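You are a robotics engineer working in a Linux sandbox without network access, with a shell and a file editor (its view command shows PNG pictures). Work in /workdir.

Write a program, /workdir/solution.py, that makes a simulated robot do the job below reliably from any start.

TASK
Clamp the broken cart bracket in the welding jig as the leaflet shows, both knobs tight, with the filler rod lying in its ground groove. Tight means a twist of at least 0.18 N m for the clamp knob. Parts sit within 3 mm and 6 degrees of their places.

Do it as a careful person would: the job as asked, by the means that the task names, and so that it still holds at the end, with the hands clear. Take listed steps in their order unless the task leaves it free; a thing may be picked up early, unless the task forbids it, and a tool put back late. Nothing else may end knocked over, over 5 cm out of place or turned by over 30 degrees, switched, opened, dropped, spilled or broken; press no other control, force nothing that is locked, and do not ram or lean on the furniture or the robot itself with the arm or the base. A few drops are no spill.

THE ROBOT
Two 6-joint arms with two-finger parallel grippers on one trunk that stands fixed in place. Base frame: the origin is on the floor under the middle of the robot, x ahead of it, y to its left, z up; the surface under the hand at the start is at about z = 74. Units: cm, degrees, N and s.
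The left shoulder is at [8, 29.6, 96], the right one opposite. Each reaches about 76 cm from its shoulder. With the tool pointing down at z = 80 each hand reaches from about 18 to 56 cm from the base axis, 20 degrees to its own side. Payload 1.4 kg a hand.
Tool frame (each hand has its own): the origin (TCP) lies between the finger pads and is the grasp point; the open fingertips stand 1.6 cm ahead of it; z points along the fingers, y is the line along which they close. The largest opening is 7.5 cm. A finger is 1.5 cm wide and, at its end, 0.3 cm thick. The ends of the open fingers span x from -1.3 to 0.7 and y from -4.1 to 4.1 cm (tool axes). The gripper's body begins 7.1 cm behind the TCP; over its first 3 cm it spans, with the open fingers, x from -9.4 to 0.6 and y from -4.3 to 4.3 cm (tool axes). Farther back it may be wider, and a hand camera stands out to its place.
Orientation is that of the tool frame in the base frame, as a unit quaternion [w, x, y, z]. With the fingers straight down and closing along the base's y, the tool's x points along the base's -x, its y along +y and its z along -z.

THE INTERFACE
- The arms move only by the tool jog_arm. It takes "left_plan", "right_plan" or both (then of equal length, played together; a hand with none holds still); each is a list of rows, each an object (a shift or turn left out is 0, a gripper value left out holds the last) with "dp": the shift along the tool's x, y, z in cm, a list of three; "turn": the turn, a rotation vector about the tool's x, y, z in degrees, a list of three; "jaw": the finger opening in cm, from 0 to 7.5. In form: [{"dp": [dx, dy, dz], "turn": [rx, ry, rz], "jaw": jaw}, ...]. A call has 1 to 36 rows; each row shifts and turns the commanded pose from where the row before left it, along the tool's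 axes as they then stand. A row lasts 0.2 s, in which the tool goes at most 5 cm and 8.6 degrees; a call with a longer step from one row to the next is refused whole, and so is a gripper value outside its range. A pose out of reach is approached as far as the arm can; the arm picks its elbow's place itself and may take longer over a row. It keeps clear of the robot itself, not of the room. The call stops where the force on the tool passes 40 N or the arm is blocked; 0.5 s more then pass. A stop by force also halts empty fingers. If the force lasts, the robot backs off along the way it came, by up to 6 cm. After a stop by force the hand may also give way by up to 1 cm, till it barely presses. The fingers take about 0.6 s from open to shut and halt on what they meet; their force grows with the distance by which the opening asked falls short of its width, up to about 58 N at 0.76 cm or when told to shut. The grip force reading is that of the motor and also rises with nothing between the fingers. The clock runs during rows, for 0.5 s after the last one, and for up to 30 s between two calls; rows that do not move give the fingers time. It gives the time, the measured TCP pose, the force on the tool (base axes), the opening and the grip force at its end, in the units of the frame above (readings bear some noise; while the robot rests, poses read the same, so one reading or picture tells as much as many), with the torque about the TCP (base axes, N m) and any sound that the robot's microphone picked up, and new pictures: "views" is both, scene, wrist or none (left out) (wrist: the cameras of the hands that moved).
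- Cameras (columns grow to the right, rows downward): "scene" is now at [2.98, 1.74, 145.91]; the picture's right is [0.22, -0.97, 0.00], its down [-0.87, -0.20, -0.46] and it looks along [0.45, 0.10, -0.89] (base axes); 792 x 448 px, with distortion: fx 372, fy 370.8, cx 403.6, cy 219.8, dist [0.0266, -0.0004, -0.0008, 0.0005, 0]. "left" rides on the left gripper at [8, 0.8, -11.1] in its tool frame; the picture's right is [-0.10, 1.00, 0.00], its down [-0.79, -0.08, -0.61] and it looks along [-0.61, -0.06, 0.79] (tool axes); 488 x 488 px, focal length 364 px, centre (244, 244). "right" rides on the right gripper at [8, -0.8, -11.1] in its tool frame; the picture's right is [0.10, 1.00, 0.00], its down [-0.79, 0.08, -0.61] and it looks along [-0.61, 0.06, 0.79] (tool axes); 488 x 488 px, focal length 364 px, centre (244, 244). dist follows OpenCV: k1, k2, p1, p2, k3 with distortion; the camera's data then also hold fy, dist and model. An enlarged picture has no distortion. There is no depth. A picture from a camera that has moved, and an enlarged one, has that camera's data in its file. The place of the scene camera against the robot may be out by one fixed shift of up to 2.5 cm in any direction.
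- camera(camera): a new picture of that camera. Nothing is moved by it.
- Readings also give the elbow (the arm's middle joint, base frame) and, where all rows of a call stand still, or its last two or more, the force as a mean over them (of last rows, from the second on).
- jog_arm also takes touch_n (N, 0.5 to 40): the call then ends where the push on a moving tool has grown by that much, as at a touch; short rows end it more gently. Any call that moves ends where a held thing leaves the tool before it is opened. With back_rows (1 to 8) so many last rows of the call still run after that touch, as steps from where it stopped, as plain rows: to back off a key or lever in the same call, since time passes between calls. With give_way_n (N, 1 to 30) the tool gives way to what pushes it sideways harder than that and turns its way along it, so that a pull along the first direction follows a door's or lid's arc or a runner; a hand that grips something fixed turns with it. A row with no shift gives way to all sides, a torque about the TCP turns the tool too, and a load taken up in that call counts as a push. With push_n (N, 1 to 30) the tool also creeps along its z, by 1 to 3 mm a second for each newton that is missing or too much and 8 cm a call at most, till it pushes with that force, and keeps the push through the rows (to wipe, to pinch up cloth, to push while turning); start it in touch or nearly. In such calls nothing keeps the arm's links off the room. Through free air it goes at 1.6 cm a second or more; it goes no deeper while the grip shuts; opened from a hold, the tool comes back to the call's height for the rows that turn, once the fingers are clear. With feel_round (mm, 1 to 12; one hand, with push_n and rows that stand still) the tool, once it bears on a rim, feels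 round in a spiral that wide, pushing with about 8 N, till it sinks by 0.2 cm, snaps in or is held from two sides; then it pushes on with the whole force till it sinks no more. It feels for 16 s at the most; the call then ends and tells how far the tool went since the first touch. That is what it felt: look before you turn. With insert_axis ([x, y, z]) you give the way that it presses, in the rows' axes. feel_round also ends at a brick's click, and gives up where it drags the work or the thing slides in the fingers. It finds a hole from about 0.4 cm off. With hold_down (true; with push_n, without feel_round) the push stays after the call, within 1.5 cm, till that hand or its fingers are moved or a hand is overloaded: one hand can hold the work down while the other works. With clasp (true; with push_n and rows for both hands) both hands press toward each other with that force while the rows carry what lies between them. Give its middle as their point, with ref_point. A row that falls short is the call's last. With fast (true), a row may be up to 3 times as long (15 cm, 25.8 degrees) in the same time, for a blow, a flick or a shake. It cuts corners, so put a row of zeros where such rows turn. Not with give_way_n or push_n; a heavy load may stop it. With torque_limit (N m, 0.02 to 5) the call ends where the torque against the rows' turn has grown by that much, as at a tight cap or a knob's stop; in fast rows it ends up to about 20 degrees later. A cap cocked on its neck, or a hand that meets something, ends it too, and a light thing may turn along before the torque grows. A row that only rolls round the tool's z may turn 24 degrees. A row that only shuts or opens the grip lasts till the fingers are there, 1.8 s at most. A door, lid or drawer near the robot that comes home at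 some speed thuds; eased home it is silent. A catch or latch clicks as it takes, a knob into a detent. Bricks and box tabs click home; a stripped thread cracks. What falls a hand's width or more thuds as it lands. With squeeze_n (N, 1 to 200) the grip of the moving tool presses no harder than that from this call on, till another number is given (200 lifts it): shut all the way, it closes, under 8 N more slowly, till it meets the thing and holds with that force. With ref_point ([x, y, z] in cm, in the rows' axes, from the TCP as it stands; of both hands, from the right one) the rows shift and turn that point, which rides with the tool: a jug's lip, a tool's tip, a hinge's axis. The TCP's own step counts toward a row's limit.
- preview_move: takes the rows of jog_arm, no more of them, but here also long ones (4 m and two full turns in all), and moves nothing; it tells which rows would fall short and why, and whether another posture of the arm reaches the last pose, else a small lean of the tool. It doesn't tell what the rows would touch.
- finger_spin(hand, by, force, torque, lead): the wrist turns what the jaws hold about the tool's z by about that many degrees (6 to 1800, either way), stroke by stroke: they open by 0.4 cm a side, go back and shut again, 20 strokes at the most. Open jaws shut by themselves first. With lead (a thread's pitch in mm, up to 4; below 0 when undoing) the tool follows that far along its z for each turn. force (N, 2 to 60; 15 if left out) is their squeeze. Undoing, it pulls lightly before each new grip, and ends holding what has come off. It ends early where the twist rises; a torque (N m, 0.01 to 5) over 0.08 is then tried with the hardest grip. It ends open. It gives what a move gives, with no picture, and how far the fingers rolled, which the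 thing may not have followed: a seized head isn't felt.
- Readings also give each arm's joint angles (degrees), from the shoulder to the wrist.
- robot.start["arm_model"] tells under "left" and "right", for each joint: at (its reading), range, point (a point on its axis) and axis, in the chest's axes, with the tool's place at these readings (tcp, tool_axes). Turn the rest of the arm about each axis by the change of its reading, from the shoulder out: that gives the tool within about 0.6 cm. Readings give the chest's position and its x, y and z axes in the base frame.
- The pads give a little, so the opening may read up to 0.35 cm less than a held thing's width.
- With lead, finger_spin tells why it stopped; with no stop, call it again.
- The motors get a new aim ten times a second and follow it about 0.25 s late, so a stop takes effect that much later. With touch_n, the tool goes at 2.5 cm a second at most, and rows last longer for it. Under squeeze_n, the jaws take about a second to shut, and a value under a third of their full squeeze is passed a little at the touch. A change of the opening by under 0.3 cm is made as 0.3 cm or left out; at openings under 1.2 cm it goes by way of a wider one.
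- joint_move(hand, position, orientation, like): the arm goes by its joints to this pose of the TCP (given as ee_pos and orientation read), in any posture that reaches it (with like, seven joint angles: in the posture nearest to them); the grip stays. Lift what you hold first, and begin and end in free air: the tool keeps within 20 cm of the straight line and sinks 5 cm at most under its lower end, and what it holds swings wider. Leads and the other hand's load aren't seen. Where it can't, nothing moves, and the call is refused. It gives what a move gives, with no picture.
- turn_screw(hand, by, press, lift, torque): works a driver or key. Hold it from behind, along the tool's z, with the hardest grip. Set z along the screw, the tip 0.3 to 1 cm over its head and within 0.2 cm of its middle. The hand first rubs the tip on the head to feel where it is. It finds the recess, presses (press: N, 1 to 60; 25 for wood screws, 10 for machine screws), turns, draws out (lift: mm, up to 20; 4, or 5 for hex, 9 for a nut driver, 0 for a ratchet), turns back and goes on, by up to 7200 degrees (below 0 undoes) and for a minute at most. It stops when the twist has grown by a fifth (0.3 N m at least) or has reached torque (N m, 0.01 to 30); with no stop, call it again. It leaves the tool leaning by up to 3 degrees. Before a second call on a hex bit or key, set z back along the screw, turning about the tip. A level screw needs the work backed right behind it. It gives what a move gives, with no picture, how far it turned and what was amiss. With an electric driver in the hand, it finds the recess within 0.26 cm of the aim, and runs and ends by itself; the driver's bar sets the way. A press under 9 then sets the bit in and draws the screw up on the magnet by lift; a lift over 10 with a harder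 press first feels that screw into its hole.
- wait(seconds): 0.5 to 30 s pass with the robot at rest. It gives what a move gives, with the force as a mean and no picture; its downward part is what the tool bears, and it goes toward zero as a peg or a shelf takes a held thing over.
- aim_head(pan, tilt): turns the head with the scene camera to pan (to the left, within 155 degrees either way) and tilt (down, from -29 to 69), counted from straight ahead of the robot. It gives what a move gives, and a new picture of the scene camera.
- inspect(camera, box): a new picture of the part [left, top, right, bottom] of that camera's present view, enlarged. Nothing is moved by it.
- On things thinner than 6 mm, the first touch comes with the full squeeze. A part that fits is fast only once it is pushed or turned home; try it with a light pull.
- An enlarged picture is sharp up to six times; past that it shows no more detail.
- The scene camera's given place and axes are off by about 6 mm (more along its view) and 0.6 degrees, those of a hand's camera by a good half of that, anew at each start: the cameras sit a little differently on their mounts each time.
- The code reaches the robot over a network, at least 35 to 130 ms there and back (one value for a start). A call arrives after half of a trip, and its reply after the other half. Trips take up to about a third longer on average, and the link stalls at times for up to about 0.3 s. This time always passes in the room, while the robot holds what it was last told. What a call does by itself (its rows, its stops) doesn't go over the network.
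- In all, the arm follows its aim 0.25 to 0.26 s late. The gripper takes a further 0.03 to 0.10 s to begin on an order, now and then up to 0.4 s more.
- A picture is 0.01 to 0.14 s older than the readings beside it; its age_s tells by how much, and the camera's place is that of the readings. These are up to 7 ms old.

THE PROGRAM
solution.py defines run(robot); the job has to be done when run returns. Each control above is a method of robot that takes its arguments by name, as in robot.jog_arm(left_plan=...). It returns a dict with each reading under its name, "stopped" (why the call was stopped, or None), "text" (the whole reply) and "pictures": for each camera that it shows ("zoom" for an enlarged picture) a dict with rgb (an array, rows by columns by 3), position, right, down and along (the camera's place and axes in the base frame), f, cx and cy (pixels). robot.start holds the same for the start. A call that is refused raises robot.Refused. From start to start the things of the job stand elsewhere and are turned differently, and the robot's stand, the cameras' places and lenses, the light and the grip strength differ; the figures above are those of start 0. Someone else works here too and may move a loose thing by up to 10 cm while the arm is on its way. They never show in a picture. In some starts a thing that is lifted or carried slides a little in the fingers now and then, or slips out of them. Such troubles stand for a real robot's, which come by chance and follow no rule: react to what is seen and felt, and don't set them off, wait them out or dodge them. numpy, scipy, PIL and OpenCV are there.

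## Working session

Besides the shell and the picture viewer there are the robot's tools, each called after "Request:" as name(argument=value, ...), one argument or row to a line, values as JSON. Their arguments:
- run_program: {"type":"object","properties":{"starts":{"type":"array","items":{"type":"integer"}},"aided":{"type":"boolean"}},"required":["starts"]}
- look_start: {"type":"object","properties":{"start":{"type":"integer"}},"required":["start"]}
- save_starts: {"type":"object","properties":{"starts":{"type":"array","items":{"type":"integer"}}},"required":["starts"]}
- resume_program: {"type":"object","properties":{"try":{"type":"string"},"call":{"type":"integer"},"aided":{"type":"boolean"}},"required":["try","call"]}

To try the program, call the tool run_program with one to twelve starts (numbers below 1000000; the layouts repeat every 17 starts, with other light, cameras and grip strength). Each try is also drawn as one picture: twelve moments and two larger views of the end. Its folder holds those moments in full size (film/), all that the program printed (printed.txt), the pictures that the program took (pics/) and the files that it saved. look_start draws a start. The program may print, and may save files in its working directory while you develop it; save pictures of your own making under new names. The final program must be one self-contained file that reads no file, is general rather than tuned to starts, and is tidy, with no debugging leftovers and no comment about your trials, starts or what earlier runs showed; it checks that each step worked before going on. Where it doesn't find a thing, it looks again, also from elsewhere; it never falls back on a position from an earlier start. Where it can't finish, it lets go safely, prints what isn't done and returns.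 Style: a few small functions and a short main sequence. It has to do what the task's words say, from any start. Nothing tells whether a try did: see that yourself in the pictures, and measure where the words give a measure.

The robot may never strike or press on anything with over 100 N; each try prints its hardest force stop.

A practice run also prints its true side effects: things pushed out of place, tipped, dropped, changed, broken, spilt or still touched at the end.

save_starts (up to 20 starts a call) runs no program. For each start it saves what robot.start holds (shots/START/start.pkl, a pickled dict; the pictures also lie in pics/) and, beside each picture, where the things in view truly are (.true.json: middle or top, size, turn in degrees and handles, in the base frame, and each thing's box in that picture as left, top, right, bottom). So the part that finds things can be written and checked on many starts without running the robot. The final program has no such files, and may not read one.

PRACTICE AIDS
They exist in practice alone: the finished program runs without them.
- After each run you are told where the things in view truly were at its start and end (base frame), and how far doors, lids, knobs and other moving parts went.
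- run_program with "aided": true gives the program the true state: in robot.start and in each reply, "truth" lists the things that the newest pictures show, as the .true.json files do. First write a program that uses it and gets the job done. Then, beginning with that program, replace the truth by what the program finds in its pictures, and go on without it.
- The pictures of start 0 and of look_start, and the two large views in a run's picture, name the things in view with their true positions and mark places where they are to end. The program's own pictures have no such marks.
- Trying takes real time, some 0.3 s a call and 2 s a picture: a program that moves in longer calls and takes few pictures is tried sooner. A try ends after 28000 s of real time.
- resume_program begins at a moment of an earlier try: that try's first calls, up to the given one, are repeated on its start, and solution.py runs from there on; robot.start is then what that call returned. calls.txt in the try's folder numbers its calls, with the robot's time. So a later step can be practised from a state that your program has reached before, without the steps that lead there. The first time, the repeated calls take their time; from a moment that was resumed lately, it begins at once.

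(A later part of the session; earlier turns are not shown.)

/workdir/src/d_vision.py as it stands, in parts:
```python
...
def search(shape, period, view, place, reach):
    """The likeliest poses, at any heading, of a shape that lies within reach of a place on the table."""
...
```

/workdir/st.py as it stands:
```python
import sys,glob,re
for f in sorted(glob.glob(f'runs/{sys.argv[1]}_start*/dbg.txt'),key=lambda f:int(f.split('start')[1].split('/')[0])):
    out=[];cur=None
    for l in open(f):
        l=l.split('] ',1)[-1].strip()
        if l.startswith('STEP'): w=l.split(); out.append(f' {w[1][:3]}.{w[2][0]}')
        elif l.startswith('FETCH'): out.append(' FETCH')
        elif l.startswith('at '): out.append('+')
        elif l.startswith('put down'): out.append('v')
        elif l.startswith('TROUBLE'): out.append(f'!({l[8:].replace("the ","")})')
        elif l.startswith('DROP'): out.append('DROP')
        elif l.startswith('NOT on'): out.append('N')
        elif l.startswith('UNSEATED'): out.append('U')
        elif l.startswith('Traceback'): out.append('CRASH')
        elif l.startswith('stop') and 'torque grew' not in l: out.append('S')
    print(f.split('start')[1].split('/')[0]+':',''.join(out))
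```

Request:
run_program(
  starts=[4,5,6,9,11,12,15,16],
)

```text
start 4: the program ran to its end; ended at 1356 s after 859 calls; force stops 0; side effects: none; picture: runs/031_start4/film.png
truly, at the start (base frame, cm): backing block middle [55.0, 4.5, 75.0], turned 25.0 degrees; heel bar middle [54.0, -21.5, 75.4], turned -29.0 degrees; locating pin middle [44.4, 18.7, 77.2], turned -71.0 degrees; locating pin middle [45.9, 14.6, 77.2], turned -71.0 degrees; round bracket half middle [30.9, 22.4, 75.0], turned -78.0 degrees; square bracket half middle [37.2, -33.4, 75.0], turned -15.0 degrees; clamp strap middle [28.7, 35.7, 74.5], turned 123.0 degrees; clamp strap middle [33.3, -1.0, 74.5], turned 19.0 degrees; filler rod middle [34.0, -21.1, 75.6], turned -65.0 degrees; clamp knob middle [43.0, -24.3, 75.1], turned -128.0 degrees; clamp knob middle [31.1, -9.6, 75.1], turned -7.0 degrees; drink holder middle [27.5, -53.8, 76.8], turned -90.0 degrees; console lid middle [36.5, -49.5, 75.2], turned -90.0 degrees; ball cup middle [44.5, -45.5, 75.1], turned -90.0 degrees; pin block middle [45.2, 16.7, 75.1], turned -71.0 degrees; ball cup middle [44.5, -52.1, 75.1], turned -90.0 degrees
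truly, at the end (base frame, cm): backing block middle [42.5, -3.0, 75.4], turned 90.0 degrees; heel bar middle [48.3, -3.0, 77.0], turned -90.0 degrees; locating pin middle [42.5, -11.4, 77.1], turned -90.0 degrees; locating pin middle [42.5, 5.5, 77.1], turned -90.0 degrees; round bracket half middle [42.6, 2.5, 77.4], turned -90.0 degrees; square bracket half middle [42.5, -8.4, 77.4], turned -91.0 degrees; clamp strap middle [45.4, -7.2, 78.9], turned -91.0 degrees; clamp strap middle [45.4, 1.2, 78.9], turned -91.0 degrees; filler rod middle [42.5, -2.9, 78.3], turned -90.0 degrees; clamp knob middle [45.6, -7.1, 80.5], turned 145.0 degrees; clamp knob middle [45.6, 1.1, 80.5], turned -134.0 degrees; rod rest middle [31.9, -24.3, 74.8], turned -69.0 degrees; drink holder middle [27.5, -53.8, 76.8], turned -90.0 degrees; console lid middle [36.5, -49.5, 75.2], turned -90.0 degrees; ball cup middle [44.5, -45.5, 75.1], turned -90.0 degrees; pin block middle [45.1, 16.7, 75.1], turned -71.0 degrees
Done.

start 5: the program ran to its end; ended at 1610 s after 1005 calls; force stops 2, the hardest at 40 N; side effects: none; picture: runs/031_start5/film.png
truly, at the start (base frame, cm): backing block middle [25.7, 26.8, 75.0], turned -3.0 degrees; heel bar middle [57.4, -0.5, 75.4], turned 73.0 degrees; locating pin middle [59.5, 37.1, 77.2], turned -77.0 degrees; locating pin middle [60.5, 32.8, 77.2], turned -77.0 degrees; round bracket half middle [55.4, 19.0, 75.0], turned -78.0 degrees; square bracket half middle [38.3, -21.2, 75.0], turned 45.0 degrees; clamp strap middle [38.1, 44.5, 74.5], turned -131.0 degrees; clamp strap middle [27.1, 37.2, 74.5], turned 117.0 degrees; filler rod middle [26.2, -12.9, 75.6], turned -122.0 degrees; clamp knob middle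 [48.3, -22.2, 75.1], turned 141.0 degrees; clamp knob middle [29.5, 6.1, 75.1], turned -144.0 degrees; rod rest middle [26.2, -12.9, 74.8], turned -122.0 degrees; pin block middle [60.0, 34.9, 75.1], turned -77.0 degrees
truly, at the end (base frame, cm): backing block middle [42.5, 7.0, 75.4], turned 90.0 degrees; heel bar middle [48.3, 7.0, 77.0], turned 90.0 degrees; locating pin middle [42.5, -1.6, 77.1], turned -90.0 degrees; locating pin middle [42.5, 15.5, 77.1], turned -90.0 degrees; round bracket half middle [42.5, 12.5, 77.4], turned -90.0 degrees; square bracket half middle [42.5, 1.4, 77.4], turned -90.0 degrees; clamp strap middle [45.4, 2.7, 78.9], turned -90.0 degrees; clamp strap middle [45.4, 11.2, 78.9], turned -90.0 degrees; filler rod middle [42.5, 7.0, 78.2], turned 91.0 degrees; clamp knob middle [45.6, 2.7, 80.5], turned -162.0 degrees; clamp knob middle [45.7, 11.3, 80.5], turned 77.0 degrees; drink holder middle [27.5, -43.8, 76.8], turned -90.0 degrees; console lid middle [36.5, -39.5, 75.2], turned -90.0 degrees; rod rest middle [26.2, -13.0, 74.8], turned -122.0 degrees; ball cup middle [44.5, -35.5, 75.1], turned -90.0 degrees; stem cap middle [26.5, -55.5, 74.7], turned -90.0 degrees
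Done.

start 6: the program ran to its end; ended at 1122 s after 730 calls; force stops 0; side effects: none; picture: runs/031_start6/film.png
truly, at the start (base frame, cm): backing block middle [39.9, 23.0, 75.0], turned -91.0 degrees; heel bar middle [55.5, -23.6, 75.4], turned 105.0 degrees; locating pin middle [51.7, 16.1, 77.2], turned -104.0 degrees; locating pin middle [50.6, 11.8, 77.2], turned -104.0 degrees; round bracket half middle [52.1, 38.1, 75.0], turned -153.0 degrees; square bracket half middle [45.1, -40.6, 75.0], turned 52.0 degrees; clamp strap middle [55.5, 1.6, 74.5], turned 85.0 degrees; clamp strap middle [32.2, 7.4, 74.5], turned 5.0 degrees; filler rod middle [29.1, -24.7, 75.6], turned -126.0 degrees; clamp knob middle [27.7, -2.8, 75.1], turned -72.0 degrees; clamp knob middle [55.7, -6.6, 75.1], turned 178.0 degrees; drink holder middle [27.5, -58.8, 76.8], turned -90.0 degrees; console lid middle [36.5, -54.5, 75.2], turned -90.0 degrees; ball cup middle [44.5, -50.5, 75.1], turned -90.0 degrees; rod rest middle [29.1, -24.7, 74.8], turned -126.0 degrees; pin block middle [51.2, 14.0, 75.1], turned -104.0 degrees
truly, at the end (base frame, cm): backing block middle [42.4, -8.0, 75.4], turned -90.0 degrees; heel bar middle [48.3, -8.0, 77.0], turned 90.0 degrees; locating pin middle [42.5, -16.5, 77.1], turned 90.0 degrees; locating pin middle [42.5, 0.5, 77.1], turned 91.0 degrees; round bracket half middle [42.5, -2.6, 77.4], turned -90.0 degrees; square bracket half middle [42.5, -13.4, 77.4], turned -90.0 degrees; clamp strap middle [45.4, -12.2, 78.9], turned -91.0 degrees; clamp strap middle [45.4, -3.8, 78.9], turned -91.0 degrees; filler rod middle [42.5, -7.9, 78.3], turned -90.0 degrees; clamp knob middle [45.7, -3.9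, 80.5], turned -78.0 degrees; clamp knob middle [45.7, -12.1, 80.5], turned 73.0 degrees; rod rest middle [29.1, -24.7, 74.8], turned -126.0 degrees; drink holder middle [27.5, -58.8, 76.8], turned -90.0 degrees; console lid middle [36.5, -54.5, 75.2], turned -90.0 degrees; ball cup middle [44.5, -50.5, 75.1], turned -90.0 degrees
Done.

start 9: the program ran to its end; ended at 1458 s after 991 calls; force stops 0; side effects: none; picture: runs/031_start9/film.png
truly, at the start (base frame, cm): backing block middle [54.7, -2.6, 75.0], turned 31.0 degrees; heel bar middle [52.5, -41.4, 75.4], turned -21.0 degrees; locating pin middle [42.8, 17.4, 77.2], turned -66.0 degrees; locating pin middle [44.6, 13.4, 77.2], turned -66.0 degrees; round bracket half middle [33.6, 24.2, 75.0], turned -3.0 degrees; square bracket half middle [28.9, -36.1, 75.0], turned 160.0 degrees; clamp strap middle [64.3, 17.1, 74.5], turned -14.0 degrees; clamp strap middle [28.9, 13.4, 74.5], turned -153.0 degrees; filler rod middle [40.3, -32.9, 75.6], turned -59.0 degrees; clamp knob middle [26.2, -15.9, 75.1], turned 27.0 degrees; clamp knob middle [45.4, -26.2, 75.1], turned -98.0 degrees; pin block middle [43.7, 15.4, 75.1], turned -66.0 degrees; rod rest middle [40.3, -32.9, 74.8], turned -59.0 degrees
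truly, at the end (base frame, cm): backing block middle [42.5, -8.0, 75.4], turned 90.0 degrees; heel bar middle [48.3, -8.0, 77.0], turned 90.0 degrees; locating pin middle [42.5, 0.5, 77.1], turned 160.0 degrees; locating pin middle [42.5, -16.5, 77.1], turned -90.0 degrees; round bracket half middle [42.5, -2.6, 77.4], turned -90.0 degrees; square bracket half middle [42.5, -13.5, 77.4], turned -90.0 degrees; clamp strap middle [45.4, -12.2, 78.9], turned -90.0 degrees; clamp strap middle [45.4, -3.8, 78.9], turned -91.0 degrees; filler rod middle [42.3, -8.0, 78.3], turned -90.0 degrees; clamp knob middle [45.7, -3.9, 80.5], turned -68.0 degrees; clamp knob middle [45.8, -12.2, 80.5], turned -5.0 degrees; rod rest middle [40.2, -32.7, 74.8], turned -56.0 degrees; drink holder middle [27.5, -58.8, 76.8], turned -90.0 degrees; pin block middle [43.5, 15.4, 75.1], turned -67.0 degrees; console lid middle [36.5, -54.5, 75.2], turned -90.0 degrees; ball cup middle [44.5, -50.5, 75.1], turned -90.0 degrees
Done.

start 11: the program ran to its end; ended at 1253 s after 791 calls; force stops 0; side effects: none; picture: runs/031_start11/film.png
truly, at the start (base frame, cm): backing block middle [56.1, 3.5, 75.0], turned 56.0 degrees; heel bar middle [27.4, 9.0, 75.4], turned 59.0 degrees; locating pin middle [57.3, 38.2, 77.2], turned -113.0 degrees; round bracket half middle [31.6, 32.8, 75.0], turned -129.0 degrees; square bracket half middle [30.0, -25.2, 75.0], turned -112.0 degrees; clamp strap middle [35.0, 12.7, 74.5], turned 9.0 degrees; clamp strap middle [47.0, 25.8, 74.5], turned -53.0 degrees; filler rod middle [34.7, -9.5, 75.6], turned -64.0 degrees; clamp knob middle [24.8, -15.5, 75.1], turned -101.0 degrees; clamp knob middle [53.0, -19.9,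 75.1], turned -7.0 degrees; rod rest middle [34.7, -9.5, 74.8], turned -64.0 degrees; pin block middle [58.1, 40.2, 75.1], turned -113.0 degrees; ball cup middle [44.5, -35.5, 75.1], turned -90.0 degrees; console lid middle [36.5, -39.5, 75.2], turned -90.0 degrees; drink holder middle [27.5, -43.8, 76.8], turned -90.0 degrees
truly, at the end (base frame, cm): backing block middle [42.5, 7.0, 75.4], turned 90.0 degrees; heel bar middle [48.3, 7.0, 77.0], turned 90.0 degrees; locating pin middle [42.6, 15.5, 77.1], turned 90.0 degrees; locating pin middle [42.5, -1.5, 77.1], turned 58.0 degrees; round bracket half middle [42.6, 12.4, 77.4], turned -90.0 degrees; square bracket half middle [42.5, 1.5, 77.4], turned -90.0 degrees; clamp strap middle [45.4, 2.7, 78.9], turned -90.0 degrees; clamp strap middle [45.4, 11.2, 78.9], turned -90.0 degrees; filler rod middle [42.6, 7.0, 78.2], turned -90.0 degrees; clamp knob middle [45.7, 11.1, 80.5], turned -94.0 degrees; clamp knob middle [45.6, 2.7, 80.5], turned -145.0 degrees; drink holder middle [27.5, -43.8, 76.8], turned -90.0 degrees; console lid middle [36.5, -39.5, 75.2], turned -90.0 degrees; ball cup middle [44.5, -35.5, 75.1], turned -90.0 degrees; stem cap middle [26.5, -55.5, 74.7], turned -90.0 degrees; ball cup middle [44.5, -42.1, 75.1], turned -90.0 degrees
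Done.

start 12: the program ran to its end; ended at 1464 s after 982 calls; force stops 0; side effects: none; picture: runs/031_start12/film.png
truly, at the start (base frame, cm): backing block middle [31.4, 4.4, 75.0], turned -83.0 degrees; heel bar middle [33.9, -30.8, 75.4], turned 146.0 degrees; locating pin middle [36.9, 30.2, 77.2], turned -82.0 degrees; locating pin middle [37.5, 25.9, 77.2], turned -82.0 degrees; round bracket half middle [21.2, 13.3, 75.0], turned 68.0 degrees; square bracket half middle [49.5, -31.4, 75.0], turned 130.0 degrees; clamp strap middle [33.6, 15.9, 74.5], turned 57.0 degrees; clamp strap middle [53.2, 18.7, 74.5], turned 14.0 degrees; filler rod middle [28.2, -22.3, 75.6], turned -61.0 degrees; clamp knob middle [31.6, -4.3, 75.1], turned -63.0 degrees; clamp knob middle [29.1, -13.6, 75.1], turned 159.0 degrees; rod rest middle [28.2, -22.3, 74.8], turned -61.0 degrees; pin block middle [37.2, 28.0, 75.1], turned -82.0 degrees
truly, at the end (base frame, cm): backing block middle [42.5, -3.0, 75.4], turned -90.0 degrees; heel bar middle [48.3, -3.0, 77.0], turned -90.0 degrees; locating pin middle [42.5, 5.4, 77.1], turned -90.0 degrees; locating pin middle [42.5, -11.5, 77.1], turned -168.0 degrees; round bracket half middle [42.5, 2.3, 77.4], turned -90.0 degrees; square bracket half middle [42.6, -8.5, 77.4], turned -90.0 degrees; clamp strap middle [45.4, 1.1, 78.9], turned -90.0 degrees; clamp strap middle [45.4, -7.2, 78.9], turned -90.0 degrees; filler rod middle [42.4, -3.1, 78.3], turned 90.0 degrees; clamp knob middle [45.6, 1.1, 80.5], turned -137.0 degrees; clamp knob middle [45.6, -7.2, 80.5], turned -160.0 degrees; rod rest middle [28.2, -22.3, 74.8], turned -61.0 degrees; pin block middle [37.2, 28.0, 75.1],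 turned -82.0 degrees; drink holder middle [27.5, -53.8, 76.8], turned -90.0 degrees; console lid middle [36.5, -49.5, 75.2], turned -90.0 degrees; ball cup middle [44.5, -45.5, 75.1], turned -90.0 degrees
Done.

start 15: the program ran to its end; ended at 1029 s after 720 calls; force stops 0; side effects: none; picture: runs/031_start15/film.png
truly, at the start (base frame, cm): backing block middle [37.3, 20.6, 75.0], turned -6.0 degrees; heel bar middle [28.1, -33.4, 75.4], turned 13.0 degrees; locating pin middle [58.6, 19.6, 77.2], turned -70.0 degrees; round bracket half middle [28.9, -1.4, 75.0], turned -77.0 degrees; square bracket half middle [28.5, -43.7, 75.0], turned -166.0 degrees; clamp strap middle [29.8, 10.1, 74.5], turned -171.0 degrees; clamp strap middle [43.2, 11.0, 74.5], turned -59.0 degrees; filler rod middle [26.6, -19.5, 75.6], turned -68.0 degrees; clamp knob middle [29.9, -11.7, 75.1], turned 1.0 degrees; clamp knob middle [51.8, -34.0, 75.1], turned 97.0 degrees; rod rest middle [26.6, -19.5, 74.8], turned -68.0 degrees; pin block middle [57.8, 21.7, 75.1], turned -70.0 degrees
truly, at the end (base frame, cm): backing block middle [42.5, -8.1, 75.4], turned 90.0 degrees; heel bar middle [48.3, -8.1, 77.0], turned 90.0 degrees; locating pin middle [42.5, -16.6, 77.1], turned -90.0 degrees; locating pin middle [42.5, 0.5, 77.1], turned 168.0 degrees; round bracket half middle [42.5, -2.6, 77.4], turned -90.0 degrees; square bracket half middle [42.5, -13.6, 77.4], turned -90.0 degrees; clamp strap middle [45.4, -3.8, 78.9], turned -90.0 degrees; clamp strap middle [45.4, -12.3, 78.9], turned -89.0 degrees; filler rod middle [42.3, -8.0, 78.2], turned -90.0 degrees; clamp knob middle [45.6, -3.9, 80.5], turned -139.0 degrees; clamp knob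 middle [45.7, -12.1, 80.5], turned 64.0 degrees; rod rest middle [27.0, -19.2, 74.8], turned -69.0 degrees; drink holder middle [27.5, -58.8, 76.8], turned -90.0 degrees; console lid middle [36.5, -54.5, 75.2], turned -90.0 degrees; ball cup middle [44.5, -50.5, 75.1], turned -90.0 degrees
Done.

start 16: the program ran to its end; ended at 1105 s after 743 calls; force stops 0; side effects: none; picture: runs/031_start16/film.png
truly, at the start (base frame, cm): backing block middle [62.2, 33.4, 75.0], turned -42.0 degrees; heel bar middle [44.9, -30.6, 75.4], turned -59.0 degrees; locating pin middle [49.5, 36.6, 77.2], turned -125.0 degrees; locating pin middle [47.0, 32.9, 77.2], turned -125.0 degrees; round bracket half middle [28.0, 8.4, 75.0], turned -170.0 degrees; square bracket half middle [35.6, -29.5, 75.0], turned -94.0 degrees; clamp strap middle [29.9, 35.7, 74.5], turned 125.0 degrees; clamp strap middle [40.9, 20.5, 74.5], turned -56.0 degrees; filler rod middle [39.0, -17.8, 75.6], turned -120.0 degrees; clamp knob middle [51.7, -16.3, 75.1], turned 27.0 degrees; clamp knob middle [32.0, -5.5, 75.1], turned 125.0 degrees; pin block middle [48.2, 34.7, 75.1], turned -125.0 degrees; rod rest middle [39.0, -17.8, 74.8], turned -120.0 degrees; weld set-up leaflet middle [66.4, 5.7, 87.3], turned -89.0 degrees
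truly, at the end (base frame, cm): backing block middle [42.6, 2.0, 75.4], turned -90.0 degrees; heel bar middle [48.3, 2.0, 77.0], turned 90.0 degrees; locating pin middle [42.5, 10.5, 77.1], turned -100.0 degrees; locating pin middle [42.5, -6.5, 77.1], turned 90.0 degrees; round bracket half middle [42.6, 7.3, 77.4], turned -89.0 degrees; square bracket half middle [42.5, -3.5, 77.4], turned -90.0 degrees; clamp strap middle [45.4, -2.2, 78.9], turned -90.0 degrees; clamp strap middle [45.4, 6.2, 78.9], turned -90.0 degrees; filler rod middle [42.4, 1.9, 78.3], turned -90.0 degrees; clamp knob middle [45.7, -2.3, 80.5], turned -88.0 degrees; clamp knob middle [45.8, 6.2, 80.5], turned 8.0 degrees; drink holder middle [27.5, -48.8, 76.8], turned -90.0 degrees; console lid middle [36.5, -44.5, 75.2], turned -90.0 degrees; rod rest middle [39.0, -17.8, 74.8], turned -120.0 degrees; ball cup middle [44.5, -40.5, 75.1], turned -90.0 degrees; pin block middle [48.2, 34.7, 75.1], turned -124.0 degrees
Done.
```

```bash
cd /workdir; python3 st.py 031 | sed 's/!(a part slipped out of fingers)//g'; grep -h "stop " runs/031_start5/dbg.txt | grep -v "torque grew" | cut -c1-300; ls runs/031_start4
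```

```text
4:  blo.l+ pin.l+ pin.l+ hee.rDROP hee.rv hee.l+ rou.lSDROP rou.l+ squ.rDROP squ.r+ str.rSDROP str.r+ str.lDROP str.lv str.r+ kno.r+ kno.r+ rod.rDROP rod.r+
5:  blo.lDROP blo.l+ pin.l+ pin.l+ hee.r!(heel is not where it was) hee.rDROP hee.r+ rou.l+ squ.rDROP squ.rv squ.l+ str.lv str.l+ str.l+ kno.lDROP kno.l!(fingers missed knob) kno.rSS!(fingers missed knob) kno.rv kno.rv kno.l+ kno.rDROP kno.r+ rod.lDROP rod.l+
6:  blo.l+ pin.l+ pin.l+ hee.rDROP hee.r+ rou.lv rou.l+ squ.r+ str.r+ str.lv str.r+ kno.rDROP kno.l+ kno.r+ rod.r+
9:  blo.lDROP blo.l+ pin.r+ pin.lDROP pin.lv pin.l+ hee.rDROP hee.r+ rou.lDROP rou.l+ squ.r+ str.l+ str.lv str.r+ kno.r+ kno.rDROP kno.rv kno.r+ rod.rDROP rod.r+
11:  blo.lDROP blo.l+ pin.lDROP pin.l+ pin.l+ hee.l+ rou.l+ squ.r+ str.l+ str.r+ kno.rDROP kno.r+ kno.rDROP kno.r+ rod.lDROP rod.r+
12:  blo.r+ pin.lDROP pin.lv pin.r+ pin.l+ hee.r+ rou.l+ squ.r+ str.lv str.r++ str.lDROP str.lv str.r+ kno.r+ kno.rDROP kno.r+ rod.rDROP rod.rv rod.rSDROP rod.l+
15:  blo.l+ pin.l+ pin.lDROP pin.l+ hee.r+ rou.l+ squ.r+ str.l+ str.r+ kno.r+ kno.rDROP kno.r+ rod.rDROP rod.r+
16:  blo.lv blo.l+ pin.l+ pin.lDROP pin.lv pin.l+ hee.r+ rou.l+ squ.r+ str.l+ str.lv str.r+ kno.r+ kno.r+ rod.r+
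[609 1058s]    stop jog_arm stopped in row 5 (right hand): the force on the tool passed its limit at 40 N (the readings are from after the stop); the commanded pose is now the measured one
[611 1060s]    stop jog_arm stopped in row 1 (right hand): the force on the tool passed its limit at 40 N (the readings are from after the stop); the commanded pose is now the measured one
calls.txt
d001.jpg
d002.jpg
d003.jpg
d004.jpg
d005.jpg
d006.jpg
d007.jpg
d008.jpg
d009.jpg
d010.jpg
d011.jpg
d012.jpg
d013.jpg
d014.jpg
d015.jpg
d016.jpg
d017.jpg
d018.jpg
d019.jpg
d020.jpg
d021.jpg
d022.jpg
d023.jpg
d024.jpg
d025.jpg
d026.jpg
d027.jpg
d028.jpg
d029.jpg
d030.jpg
d031.jpg
d032.jpg
d033.jpg
d034.jpg
d035.jpg
d036.jpg
d037.jpg
d038.jpg
d039.jpg
d040.jpg
d041.jpg
d042.jpg
d043.jpg
d044.jpg
d045.jpg
d046.jpg
d047.jpg
d048.jpg
d049.jpg
d050.jpg
d051.jpg
d052.jpg
d053.jpg
d054.jpg
d055.jpg
d056.jpg
d057.jpg
d058.jpg
d059.jpg
d060.jpg
d061.jpg
d062.jpg
d063.jpg
d064.jpg
d065.jpg
d066.jpg
d067.jpg
d068.jpg
d069.jpg
d070.jpg
d071.jpg
d072.jpg
d073.jpg
d074.jpg
d075.jpg
d076.jpg
d077.jpg
d078.jpg
d079.jpg
d080.jpg
d081.jpg
d082.jpg
d083.jpg
d084.jpg
d085.jpg
d086.jpg
d087.jpg
d088.jpg
d089.jpg
d090.jpg
d091.jpg
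d092.jpg
d093.jpg
d094.jpg
d095.jpg
d096.jpg
d097.jpg
d098.jpg
d099.jpg
d100.jpg
d101.jpg
d102.jpg
d103.jpg
d104.jpg
d105.jpg
d106.jpg
d107.jpg
d108.jpg
d109.jpg
d110.jpg
d111.jpg
d112.jpg
d113.jpg
d114.jpg
d115.jpg
d116.jpg
d117.jpg
d118.jpg
d119.jpg
d120.jpg
d121.jpg
d122.jpg
d123.jpg
d124.jpg
d125.jpg
d126.jpg
d127.jpg
d128.jpg
d129.jpg
d130.jpg
d131.jpg
d132.jpg
d133.jpg
d134.jpg
d135.jpg
d136.jpg
d137.jpg
dbg.txt
film
film.png
log.pkl
pics
printed.txt
snap_0049_plan.pkl
snap_0061_measure.pkl
snap_0084_seated.pkl
snap_0091_plan.pkl
snap_0106_measure.pkl
snap_0120_seated.pkl
snap_0127_plan.pkl
snap_0139_measure.pkl
snap_0157_seated.pkl
snap_0164_plan.pkl
snap_0198_examine.pkl
snap_0198_plan.pkl
snap_0237_examine.pkl
snap_0237_plan.pkl
snap_0250_measure.pkl
snap_0274_seated.pkl
snap_0281_plan.pkl
snap_0314_examine.pkl
snap_0314_plan.pkl
snap_0326_measure.pkl
snap_0346_seated.pkl
snap_0353_plan.pkl
snap_0388_examine.pkl
snap_0388_plan.pkl
snap_0400_measure.pkl
snap_0420_seated.pkl
snap_0427_plan.pkl
snap_0460_examine.pkl
snap_0460_plan.pkl
snap_0472_measure.pkl
snap_0490_seated.pkl
snap_0497_plan.pkl
snap_0531_examine.pkl
snap_0531_plan.pkl
snap_0556_plan.pkl
snap_0568_measure.pkl
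snap_0586_seated.pkl
snap_0593_plan.pkl
snap_0607_measure.pkl
snap_0696_plan.pkl
snap_0708_measure.pkl
snap_0795_plan.pkl
snap_0829_examine.pkl
snap_0829_plan.pkl
snap_0843_measure.pkl
snap_0857_seated.pkl
solution.py
```

View /workdir/runs/031_start4/film.png

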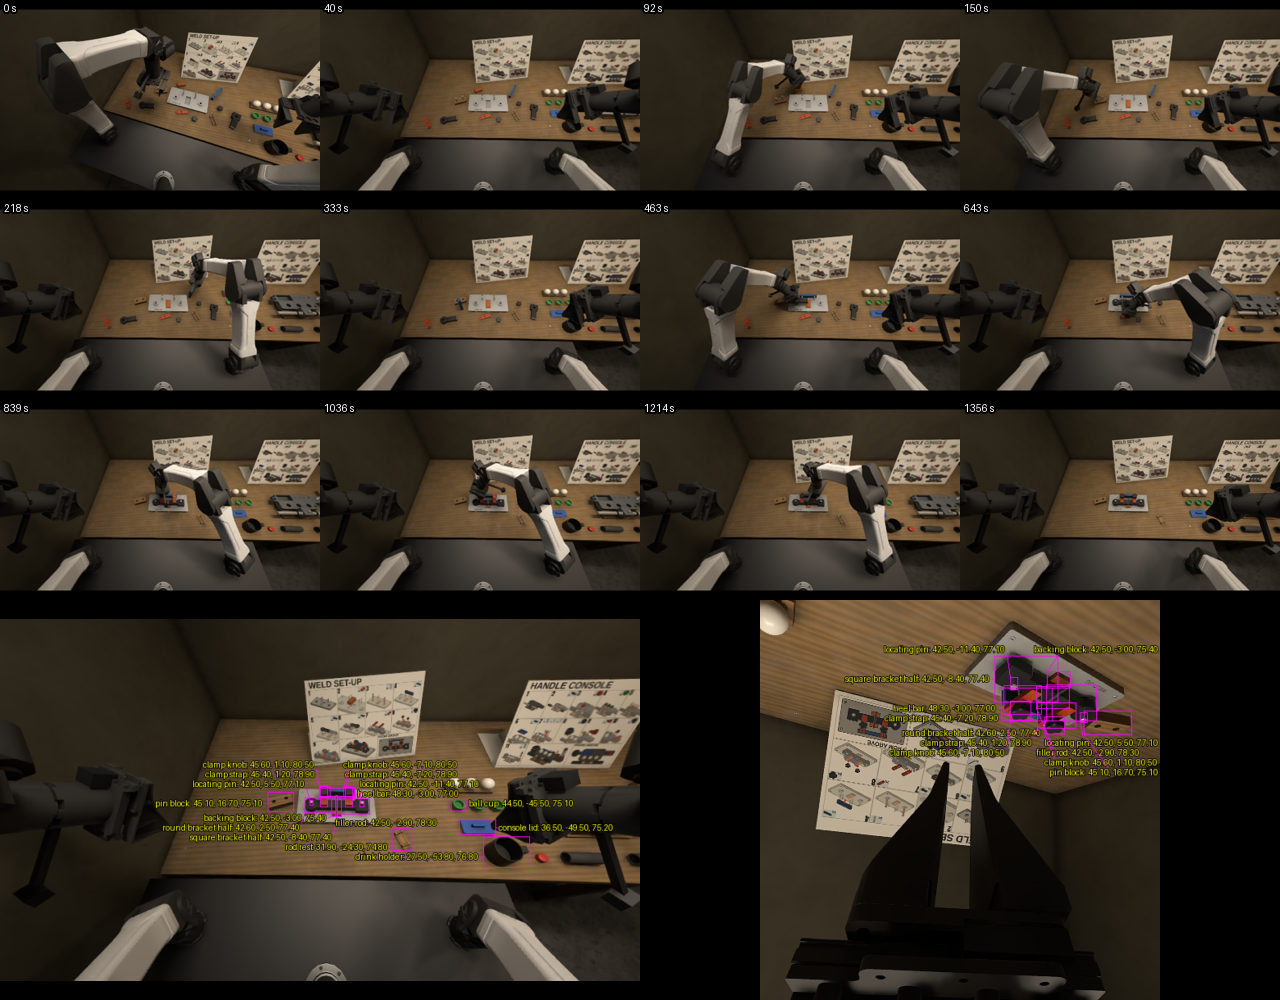

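```bash
cd /workdir; grep -n "" runs/031_start4/dbg.txt | grep -E "rod|found" | cut -c1-220 | tail -20; echo; awk '/STEP knob/{f=1} f' runs/031_start5/dbg.txt | grep -v -E "swing|travel|miss |sink" | cut -c1-250 | head -60
```

```text
18:[48 62s]    found heel 0.74 (array([ 54.59, -22.31]), 61)
19:[48 64s]    found strap 0.94 (array([33.8 , -0.99]), 109)
20:[48 65s]    found strap 0.89 (array([29.3 , 35.68]), -147)
21:[48 73s]    found round 0.87 (array([31.17, 25.46]), 11)
22:[48 80s]    found square 0.88 (array([ 40.41, -35.  ]), -105)
23:[48 82s]    found knob 0.76 (array([31.46, -9.99]), 64)
24:[48 84s]    found knob 0.69 (array([ 43.6 , -24.99]), 16)
25:[48 99s]    found pin block 0.77 (array([46.07, 16.43]), 19)
26:[48 111s]    found rod rest 0.82 (array([ 34.42, -21.71]), 25)
187:[374 527s]    found knob 0.71 (array([ 43.91, -25.95]), 30)
188:[374 530s]    found rod rest 0.79 (array([ 32.23, -25.01]), 17)
456:[796 1348s] STEP rod right 0.24 [ 32.   -25.09  77.13  16.97   5.    -0.  ] [42.92 -3.44 80.16 -0.64  5.    0.  ] twist 0.00 [-0.25  0.    1.74] 2.30
458:[799 1352s]    locate rod 0.60 [ 0.13 -0.09  0.13 -0.02  0.04  0.15] d126
459:[801 1354s]    locate rod 0.62 [ 0.1   0.33 -1.81  0.03 -0.04 -0.01] d127
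462:[807 1363s]    DROP rod 0.00 [ 33.21 -10.74  82.17   6.39   4.68  -0.05]
470:[828 1385s]    examined rod [ 32.25 -17.5   75.  ] 1.04 [ 31.53 -17.65  74.37] [-0.01  0.    1.  ] 0.35 5 d128 d129 d130
471:[832 1386s] STEP rod right 1.36 [ 31.29 -17.7   75.74  13.3    5.     0.  ] [42.92 -3.44 80.16 -0.64  5.    0.  ] twist 0.00 [-0.25  0.    1.74] 2.30
473:[835 1390s]    locate rod 0.69 [-0.02  0.15  0.1   0.03  0.04  0.18] d131
474:[837 1392s]    locate rod 0.64 [-0.03  0.21  0.1  -0.01  0.   -0.04] d132
486:[859 1419s] SEATED rod 0.72 [-0.03 -0.24 -0.11 -0.05  0.03  0.1 ] d135 d136 d137

[538 712s] STEP knob left 0.06 [ 30.     6.32  76.74 -54.24  15.     0.  ] [ 46.21  11.21  82.83 -30.18  15.     0.  ] twist 0.00 [-0.35  0.27  2.73] 5.21
[541 717s]    locate knob 0.44 [-0.01  0.06  0.4  -0.   -0.31 -0.02] d095
[543 719s]    locate knob 0.37 [-0.02  0.12  0.3  -0.04 -0.01 -0.01] d096
[545 720s]    gripped 3.23 3.41 3.41 [ 0.14  0.24  0.28 -0.02  0.07 -0.05] [-0.4  0.4  3.3]
[549 726s]    DROP knob 0.00 [ 44.31  10.54  86.05 -33.11  15.45   0.2 ]
[549 726s] TROUBLE a part slipped out of the fingers
[570 754s]    examined knob [31.   -0.25 75.  ] 0.94 [31.36 -0.24 76.32] [ 0.03  0.02 -1.  ] 0.04 17 d097 d098 d099
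[572 891s] STEP knob left 19.19 [ 31.55   0.66  75.53 -98.51  50.    -0.  ] [ 29.58  26.37  76.51 -75.46 -37.69  22.98] twist 15.00 [ 0.93 -0.17  0.77] 5.30
[575 896s]    locate knob 0.54 [ 1.58 -0.38  0.12  0.2   0.91  0.57] d100
[577 898s]    locate knob 0.54 [-0.21  0.28 -0.12  0.09  0.06 -0.18] d101
[579 900s]    gripped 0.00 3.41 3.50 [ 0.06 -0.28  0.08 -0.12  0.   -0.04] [-1.1  0.1 -0.2]
[580 901s] TROUBLE the fingers missed the knob
[601 928s]    examined knob [30.25 -6.5  75.  ] 0.87 [30.68 -6.18 76.53] [-0.07 -0.1  -0.99] 0.11 17 d102 d103 d104
[603 1049s] STEP knob right 20.78 [ 30.44  -5.77  75.9  119.61 -38.62   7.71] [29.75 23.35 76.09 90.   55.   -0.  ] twist 0.00 [0.51 0.   0.5 ] 4.20
[606 1055s]    locate knob 0.79 [-0.82  0.26  1.74 -0.39 -0.35 -2.74] d105
[608 1057s]    locate knob 0.79 [-1.02  0.57  0.1  -0.02 -0.02  0.5 ] d106
[609 1058s]    stop jog_arm stopped in row 5 (right hand): the force on the tool passed its limit at 40 N (the readings are from after the stop); the commanded pose is now the measured one
[609 1058s]    short ['stopped in row 5 (right hand): the force on the tool passed its limit at 40 N (the readings are from after the stop); the commanded pose is now the measured one'] [ 4.14  3.73 -0.49 -0.29  0.04 -4.6 ]
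[611 1060s]    stop jog_arm stopped in row 1 (right hand): the force on the tool passed its limit at 40 N (the readings are from after the stop); the commanded pose is now the measured one
[611 1060s]    short ['stopped in row 1 (right hand): the force on the tool passed its limit at 40 N (the readings are from after the stop); the commanded pose is now the measured one'] [ 7.08  3.47 -1.02 -0.15  0.88 -4.48]
[611 1060s]    gripped 4.07 3.50 3.50 [ 0.5  -5.2  -0.25 -2.59 -0.72  1.73] [-5.8  1.3 13.1]
[612 1061s] TROUBLE the fingers missed the knob
[633 1087s]    examined knob [30.5  -6.75 75.  ] 0.89 [30.68 -6.51 76.46] [-0.15 -0.15 -0.98] -0.05 18 d107 d108 d109
[635 1192s] STEP knob right 25.69 [30.37 -7.14 76.13 52.97 12.7  -1.9 ] [ 38.93 -18.71  75.77  66.    25.     0.  ] twist 0.00 [-0.45 -0.41  0.53] 5.21
[638 1195s]    locate knob 0.45 [ 0.71 -0.33  1.02 -0.02 -0.05 -0.02] d110
[640 1196s]    locate knob 0.47 [ 0.9  -0.44 -0.09  0.1   0.03 -0.23] d111
[643 1198s]    gripped 3.23 3.41 3.41 [ 0.25  0.31  0.05  0.19 -0.03  0.11] [-1.4  0.8 14.2]
[647 1203s]    put down 0.33 [-1.08 -3.8  -0.    0.23 -0.03 -0.35] d112
[672 1232s]    examined knob [ 39.25 -18.5   75.  ] 0.91 [ 39.18 -18.32  76.44] [-0.03  0.02 -1.  ] 0.10 17 d113 d114 d115
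[674 1349s] STEP knob right 17.66 [ 38.64 -17.58  75.53 -45.46  50.     0.  ] [ 40.04 -17.17  76.51 -45.46 -37.69  22.98] twist 0.00 [ 0.93 -0.17  0.77] 5.21
[677 1353s]    locate knob 0.51 [-1.42 -1.24 -0.59 -0.21  0.17  0.28] d116
[679 1355s]    locate knob 0.56 [-0.39 -0.95  0.44  0.13 -0.08 -0.06] d117
[681 1357s]    gripped 3.21 3.41 3.41 [-0.3   0.12 -0.18  0.1   0.11 -0.01] [-0.9 -0.4  0. ]
[685 1366s]    put down 0.56 [-0.24 -0.71  0.18 -0.02  0.13 -0.04] d118
[710 1395s]    examined knob [ 42.5  -18.75  75.  ] 0.87 [ 42.19 -18.53  74.17] [ 0.01 -0.    1.  ] 0.16 17 d119 d120 d121
[712 1400s] STEP knob left 0.64 [ 42.   -17.71  76.62 -68.19  40.     0.  ] [45.81 11.14 82.72  5.82 40.   -0.  ] twist 0.00 [-0.74  0.37  2.62] 5.21
[715 1404s]    locate knob 0.58 [-0.2   0.13 -0.4  -0.24  0.04  0.  ] d122
[717 1405s]    locate knob 0.56 [ 0.24  0.15 -0.51 -0.07 -0.03  0.01] d123
[719 1407s]    gripped 3.21 3.41 3.41 [-0.36  0.1  -0.32  0.02 -0.08 -0.08] [-0.7  0.6 -0.2]
[724 1416s]    measure 0.52 slid [ 0.38  0.45 -1.38  0.04 -0.06 -0.26] hand [-0.3  -0.74 -0.19 -0.08 -0.27 -0.08] d124 d125
[728 1420s]       at [ 0.03 -0.22 -0.22 -0.04 -0.05 -0.16]
[734 1430s]    knob 0.56 [ 0.13 -0.17 -0.81  0.   -0.02 -0.05] 6.05 d126
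[746 1463s]    knob 0.58 [ 0.14 -0.1  -7.45  0.01 -0.01  0.01] 5.94 d127
[758 1483s]    knob 0.57 [  0.21  -0.11 -10.56   0.01  -0.01  -0.01] 5.81 d128
[770 1516s]    knob 0.55 [  0.18  -0.1  -16.46   0.01  -0.01  -0.01] 5.68 d129
[782 1545s]    knob 0.53 [  0.24  -0.16 -21.21   0.    -0.02  -0.  ] 5.55 d130
[792 1576s]    stop jog_arm stopped in row 7 (left hand): the torque grew by the amount asked; the commanded pose is now the measured one
[792 1576s]    short ['stopped in row 7 (left hand): the torque grew by the amount asked; the commanded pose is now the measured one'] [  1.27   0.34 -41.28   0.39   0.45  -0.22]
[807 1599s] STEP knob right 0.19 [ 49.17 -22.96  76.74  52.65  25.    -0.  ] [46.37  2.05 82.82 77.82 25.    0.  ] twist 0.00 [-0.45 -0.41  2.72] 5.21
[810 1603s]    locate knob 0.48 [-0.3   0.15  0.53 -0.09  0.04  0.  ] d131
[812 1604s]    locate knob 0.51 [-0.39 -0.   -0.91 -0.01 -0.09  0.03] d132
[814 1606s]    gripped 3.23 3.41 3.41 [-0.09 -0.04  0.37  0.08 -0.04 -0.02] [ 0.3 -0.8  1.4]
[818 1609s]    DROP knob 0.00 [ 47.83 -10.3   86.37  65.22  24.69  -0.4 ]
[818 1609s] TROUBLE a part slipped out of the fingers
[839 1627s]    examined knob [ 49.5  -17.25  75.  ] 0.85 [ 49.01 -17.33  74.16] [0.   0.01 1.  ] 0.14 16 d133 d134 d135
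[841 1631s] STEP knob right 0.29 [ 48.47 -16.88  76.7  -49.88  30.     0.  ] [46.74  1.93 82.8  89.82 30.    0.  ] twist 0.00 [ 0.12 -0.68  2.7 ] 5.21
[844 1635s]    locate knob 0.46 [-0.23  0.17  0.32  0.02 -0.16  0.  ] d136
[846 1636s]    locate knob 0.46 [-0.17 -0.07 -0.33  0.04 -0.16  0.01] d137
[848 1638s]    gripped 3.21 3.41 3.41 [ 0.05 -0.01  0.07 -0.01  0.07  0.  ] [-0.3  0.3  0.9]
[854 1647s]    measure 0.50 slid [-0.46  0.14 -0.17  0.09  0.08 -0.24] hand [-0.25  0.4  -0.02  0.25 -0.01 -0.05] d138 d139
```

```bash
cd /workdir; cat mont.py; python3 - <<'E'
import cv2,numpy as np
ims=[cv2.resize(cv2.imread(f'runs/031_start5/d{n}.jpg'),(480,480)) for n in (100,101,102,103,104,105,106,107)]
cv2.imwrite('v/a.jpg',np.vstack([np.hstack(ims[:4]),np.hstack(ims[4:])]))
E
```

```text
import sys,cv2,numpy as np
def mont(files,out,cols=2,scale=1.0,label=True):
    ims=[cv2.imread(f) if isinstance(f,str) else f for f in files]
    ims=[cv2.resize(i,None,fx=scale,fy=scale,interpolation=cv2.INTER_AREA) if scale!=1 else i for i in ims]
    h=max(i.shape[0] for i in ims); w=max(i.shape[1] for i in ims)
    rows=(len(ims)+cols-1)//cols
    M=np.zeros((rows*h,cols*w,3),np.uint8)
    for k,i in enumerate(ims):
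        i=i.copy()
        if label and isinstance(files[k],str): cv2.putText(i,'/'.join(files[k].split('/')[-3:]),(3,12),0,0.4,(0,255,255),1)
        M[k//cols*h:k//cols*h+i.shape[0],k%cols*w:k%cols*w+i.shape[1]]=i
    cv2.imwrite(out,M)
if __name__=='__main__':
    mont(sys.argv[4:],sys.argv[1],int(sys.argv[2]),float(sys.argv[3]))
```

View /workdir/v/a.jpg

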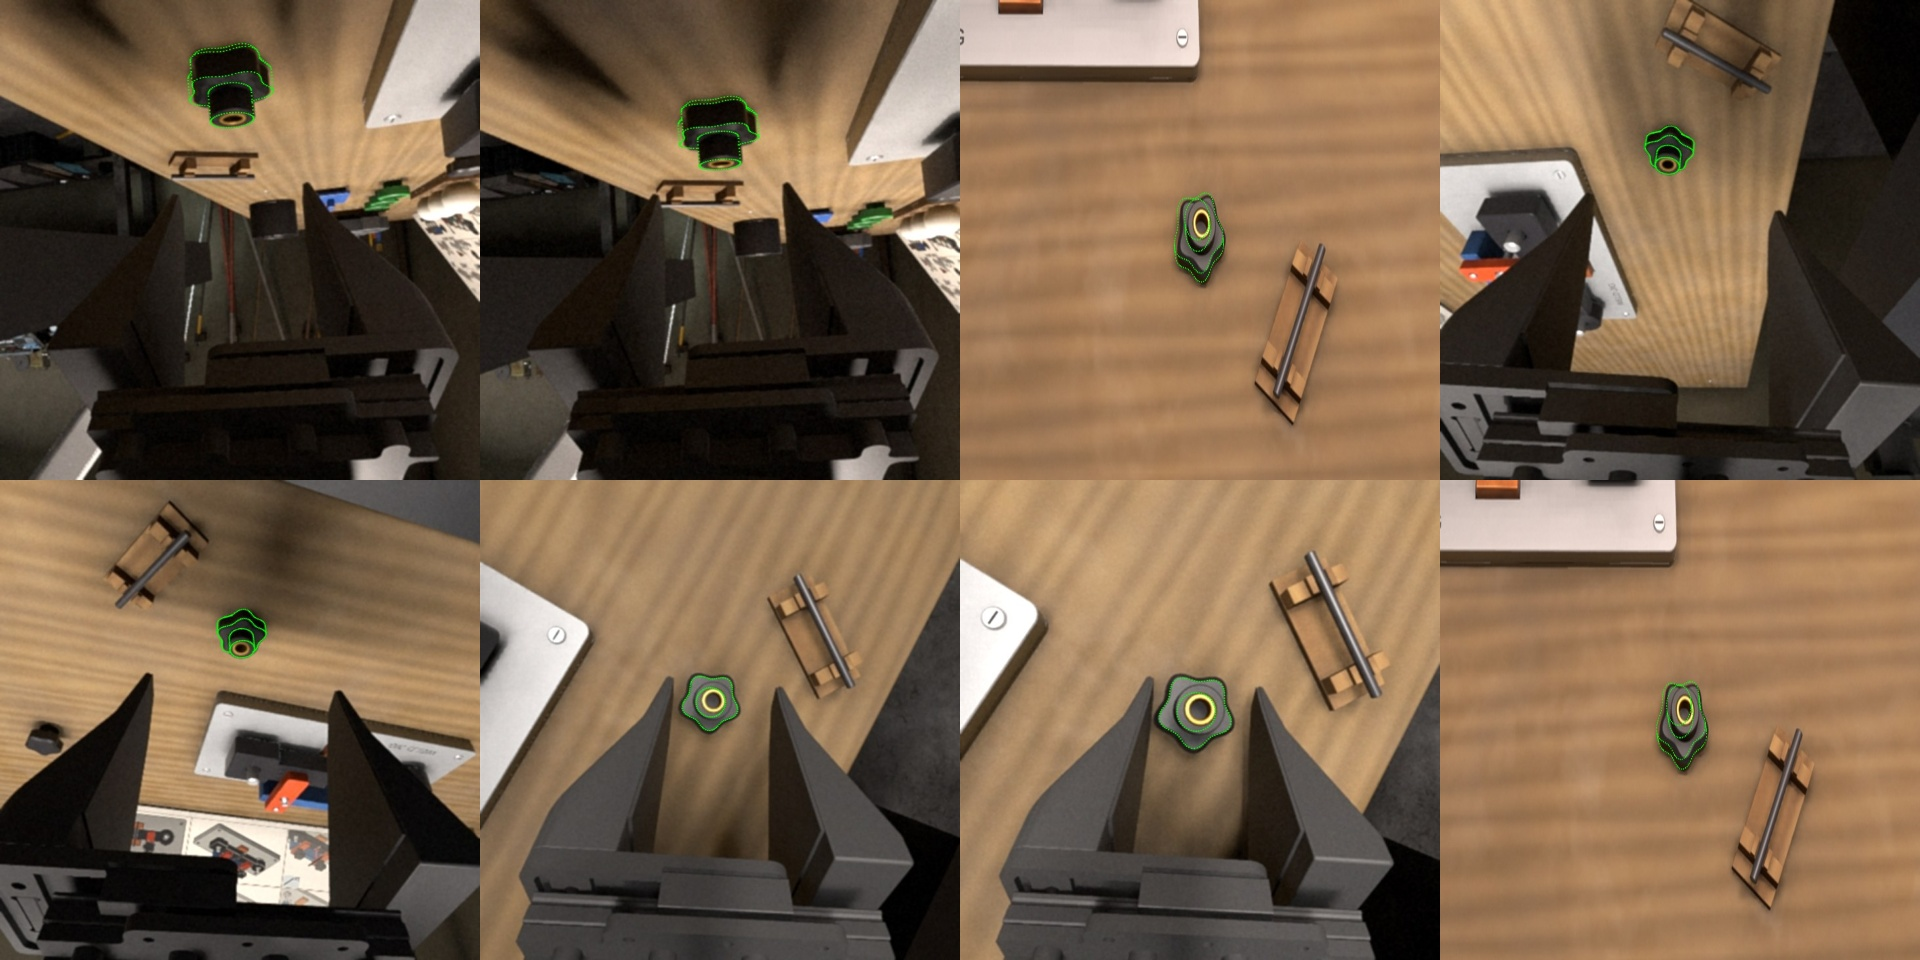

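```bash
cd /workdir; python3 - <<'E'
import glob,re,numpy as np
np.set_printoptions(precision=2,suppress=True,linewidth=200)
rows=[]
for f in sorted(glob.glob('runs/02[6-9]_*/dbg.txt')+glob.glob('runs/03*/dbg.txt')):
    n=0;acc=0
    for l in open(f):
        if 'STEP' in l: n=0;acc=0
        m=re.search(r'locate (\w+) ([\d.]+) \[(.*?)\] (d\d+)',l)
        if m:
            v=np.array(m.group(3).split(),float); n+=1; acc+=v[5]
            if float(m.group(2))>=0.3: rows.append((f.split('/')[1],m.group(1),float(m.group(2)),n,v,acc,m.group(4)))
for n in (1,2):
    z=np.array([r[5] for r in rows if r[3]==n]); print(n,len(z),np.percentile(z,[0,1,5,50,95,99,100]))
for r in rows:
    if abs(r[5])>0.7: print(r)
E
```

```text
1 580 [-2.74 -0.32 -0.11  0.18  0.5   0.59  0.76]
2 579 [-2.24 -0.34 -0.12  0.19  0.5   0.62  0.75]
('028_start1', 'block', 0.71, 2, array([ 0.31, -0.25,  0.24,  0.05,  0.09,  0.05]), np.float64(0.75), 'd018')
('030_start6', 'knob', 0.47, 1, array([ 1.17, -0.27,  2.73, -0.13,  1.14,  0.76]), np.float64(0.76), 'd108')
('031_start15', 'rod', 0.67, 1, array([-0.01,  0.03,  5.28, -0.98, -0.49, -1.37]), np.float64(-1.37), 'd108')
('031_start15', 'rod', 0.31, 2, array([ 0.02, -0.05,  0.72,  0.01,  0.11,  0.09]), np.float64(-1.28), 'd109')
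('031_start5', 'knob', 0.79, 1, array([-0.82,  0.26,  1.74, -0.39, -0.35, -2.74]), np.float64(-2.74), 'd105')
('031_start5', 'knob', 0.79, 2, array([-1.02,  0.57,  0.1 , -0.02, -0.02,  0.5 ]), np.float64(-2.24), 'd106')
```

```bash
cd /workdir; awk '/STEP rod/{f=1} f' runs/031_start15/dbg.txt | grep -v -E "swing|travel|miss |sink" | cut -c1-250 | head -30; python3 - <<'E'
import cv2,numpy as np
ims=[cv2.resize(cv2.imread(f'runs/031_start15/d{n}.jpg'),(480,480)) for n in (102,103,104,105,106,107,108,109)]
cv2.imwrite('v/a.jpg',np.vstack([np.hstack(ims[:4]),np.hstack(ims[4:])]))
E
```

```text
[646 952s] STEP rod right 1.06 [ 27.53 -19.99  77.08  21.17   0.    -0.  ] [43.78 -8.57 80.11 -0.84 -0.    0.  ] twist 0.00 [-0.15  0.    1.69] 2.30
[649 957s]    locate rod 0.69 [0.08 0.04 0.07 0.06 0.16 0.21] d103
[651 959s]    locate rod 0.68 [ 0.03 -0.12  0.03 -0.02 -0.01  0.01] d104
[653 960s]    gripped 0.38 0.50 0.50 [ 0.03 -0.18 -0.28 -0.01  0.01 -0.09] [-0.2  0.1  0.1]
[657 966s]    DROP rod 0.00 [ 32.18 -12.68  81.99   7.23  -0.09   0.16]
[657 966s] TROUBLE a part slipped out of the fingers
[678 989s]    examined rod [ 29.   -18.25  75.  ] 0.96 [ 29.21 -17.72  75.56] [-0.03 -0.07  1.  ] 0.15 7 d105 d106 d107
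[680 990s] STEP rod right 1.47 [ 29.06 -17.78  77.08  15.8   -0.     0.  ] [43.78 -8.57 80.11 -0.84 -0.    0.  ] twist 0.00 [ 0.15 -0.    1.69] 1.20
[683 994s]    locate rod 0.67 [-0.01  0.03  5.28 -0.98 -0.49 -1.37] d108
[685 996s]    locate rod 0.31 [ 0.02 -0.05  0.72  0.01  0.11  0.09] d109
[688 1000s]    gripped 0.38 0.50 0.50 [-0.6  -2.41  0.19 -1.07  0.21  0.21] [ 0.8 -0.2 32. ]
[693 1007s]    measure 0.53 slid [ 0.   -1.26 -1.22 -0.8  -0.24 -0.88] hand [-0.53 -0.02 -0.3   0.15  0.12 -0.08] d110 d111
[711 1039s]       at [ 0.17  0.77  0.15 -0.22 -0.02  0.35]
[713 1043s]       down [ 0.37  0.77  0.13 -0.23 -0.02  0.25]
[720 1054s] SEATED rod 0.80 [-0.75 -0.77 -0.17 -0.24  0.01  0.02] d112 d113 d114
[720 1054s] spent {'camera': (135, 84), 'jog_arm': (381, 689), 'aim_head': (1, 2), 'inspect': (104, 77), 'preview_move': (99, 37)}
```

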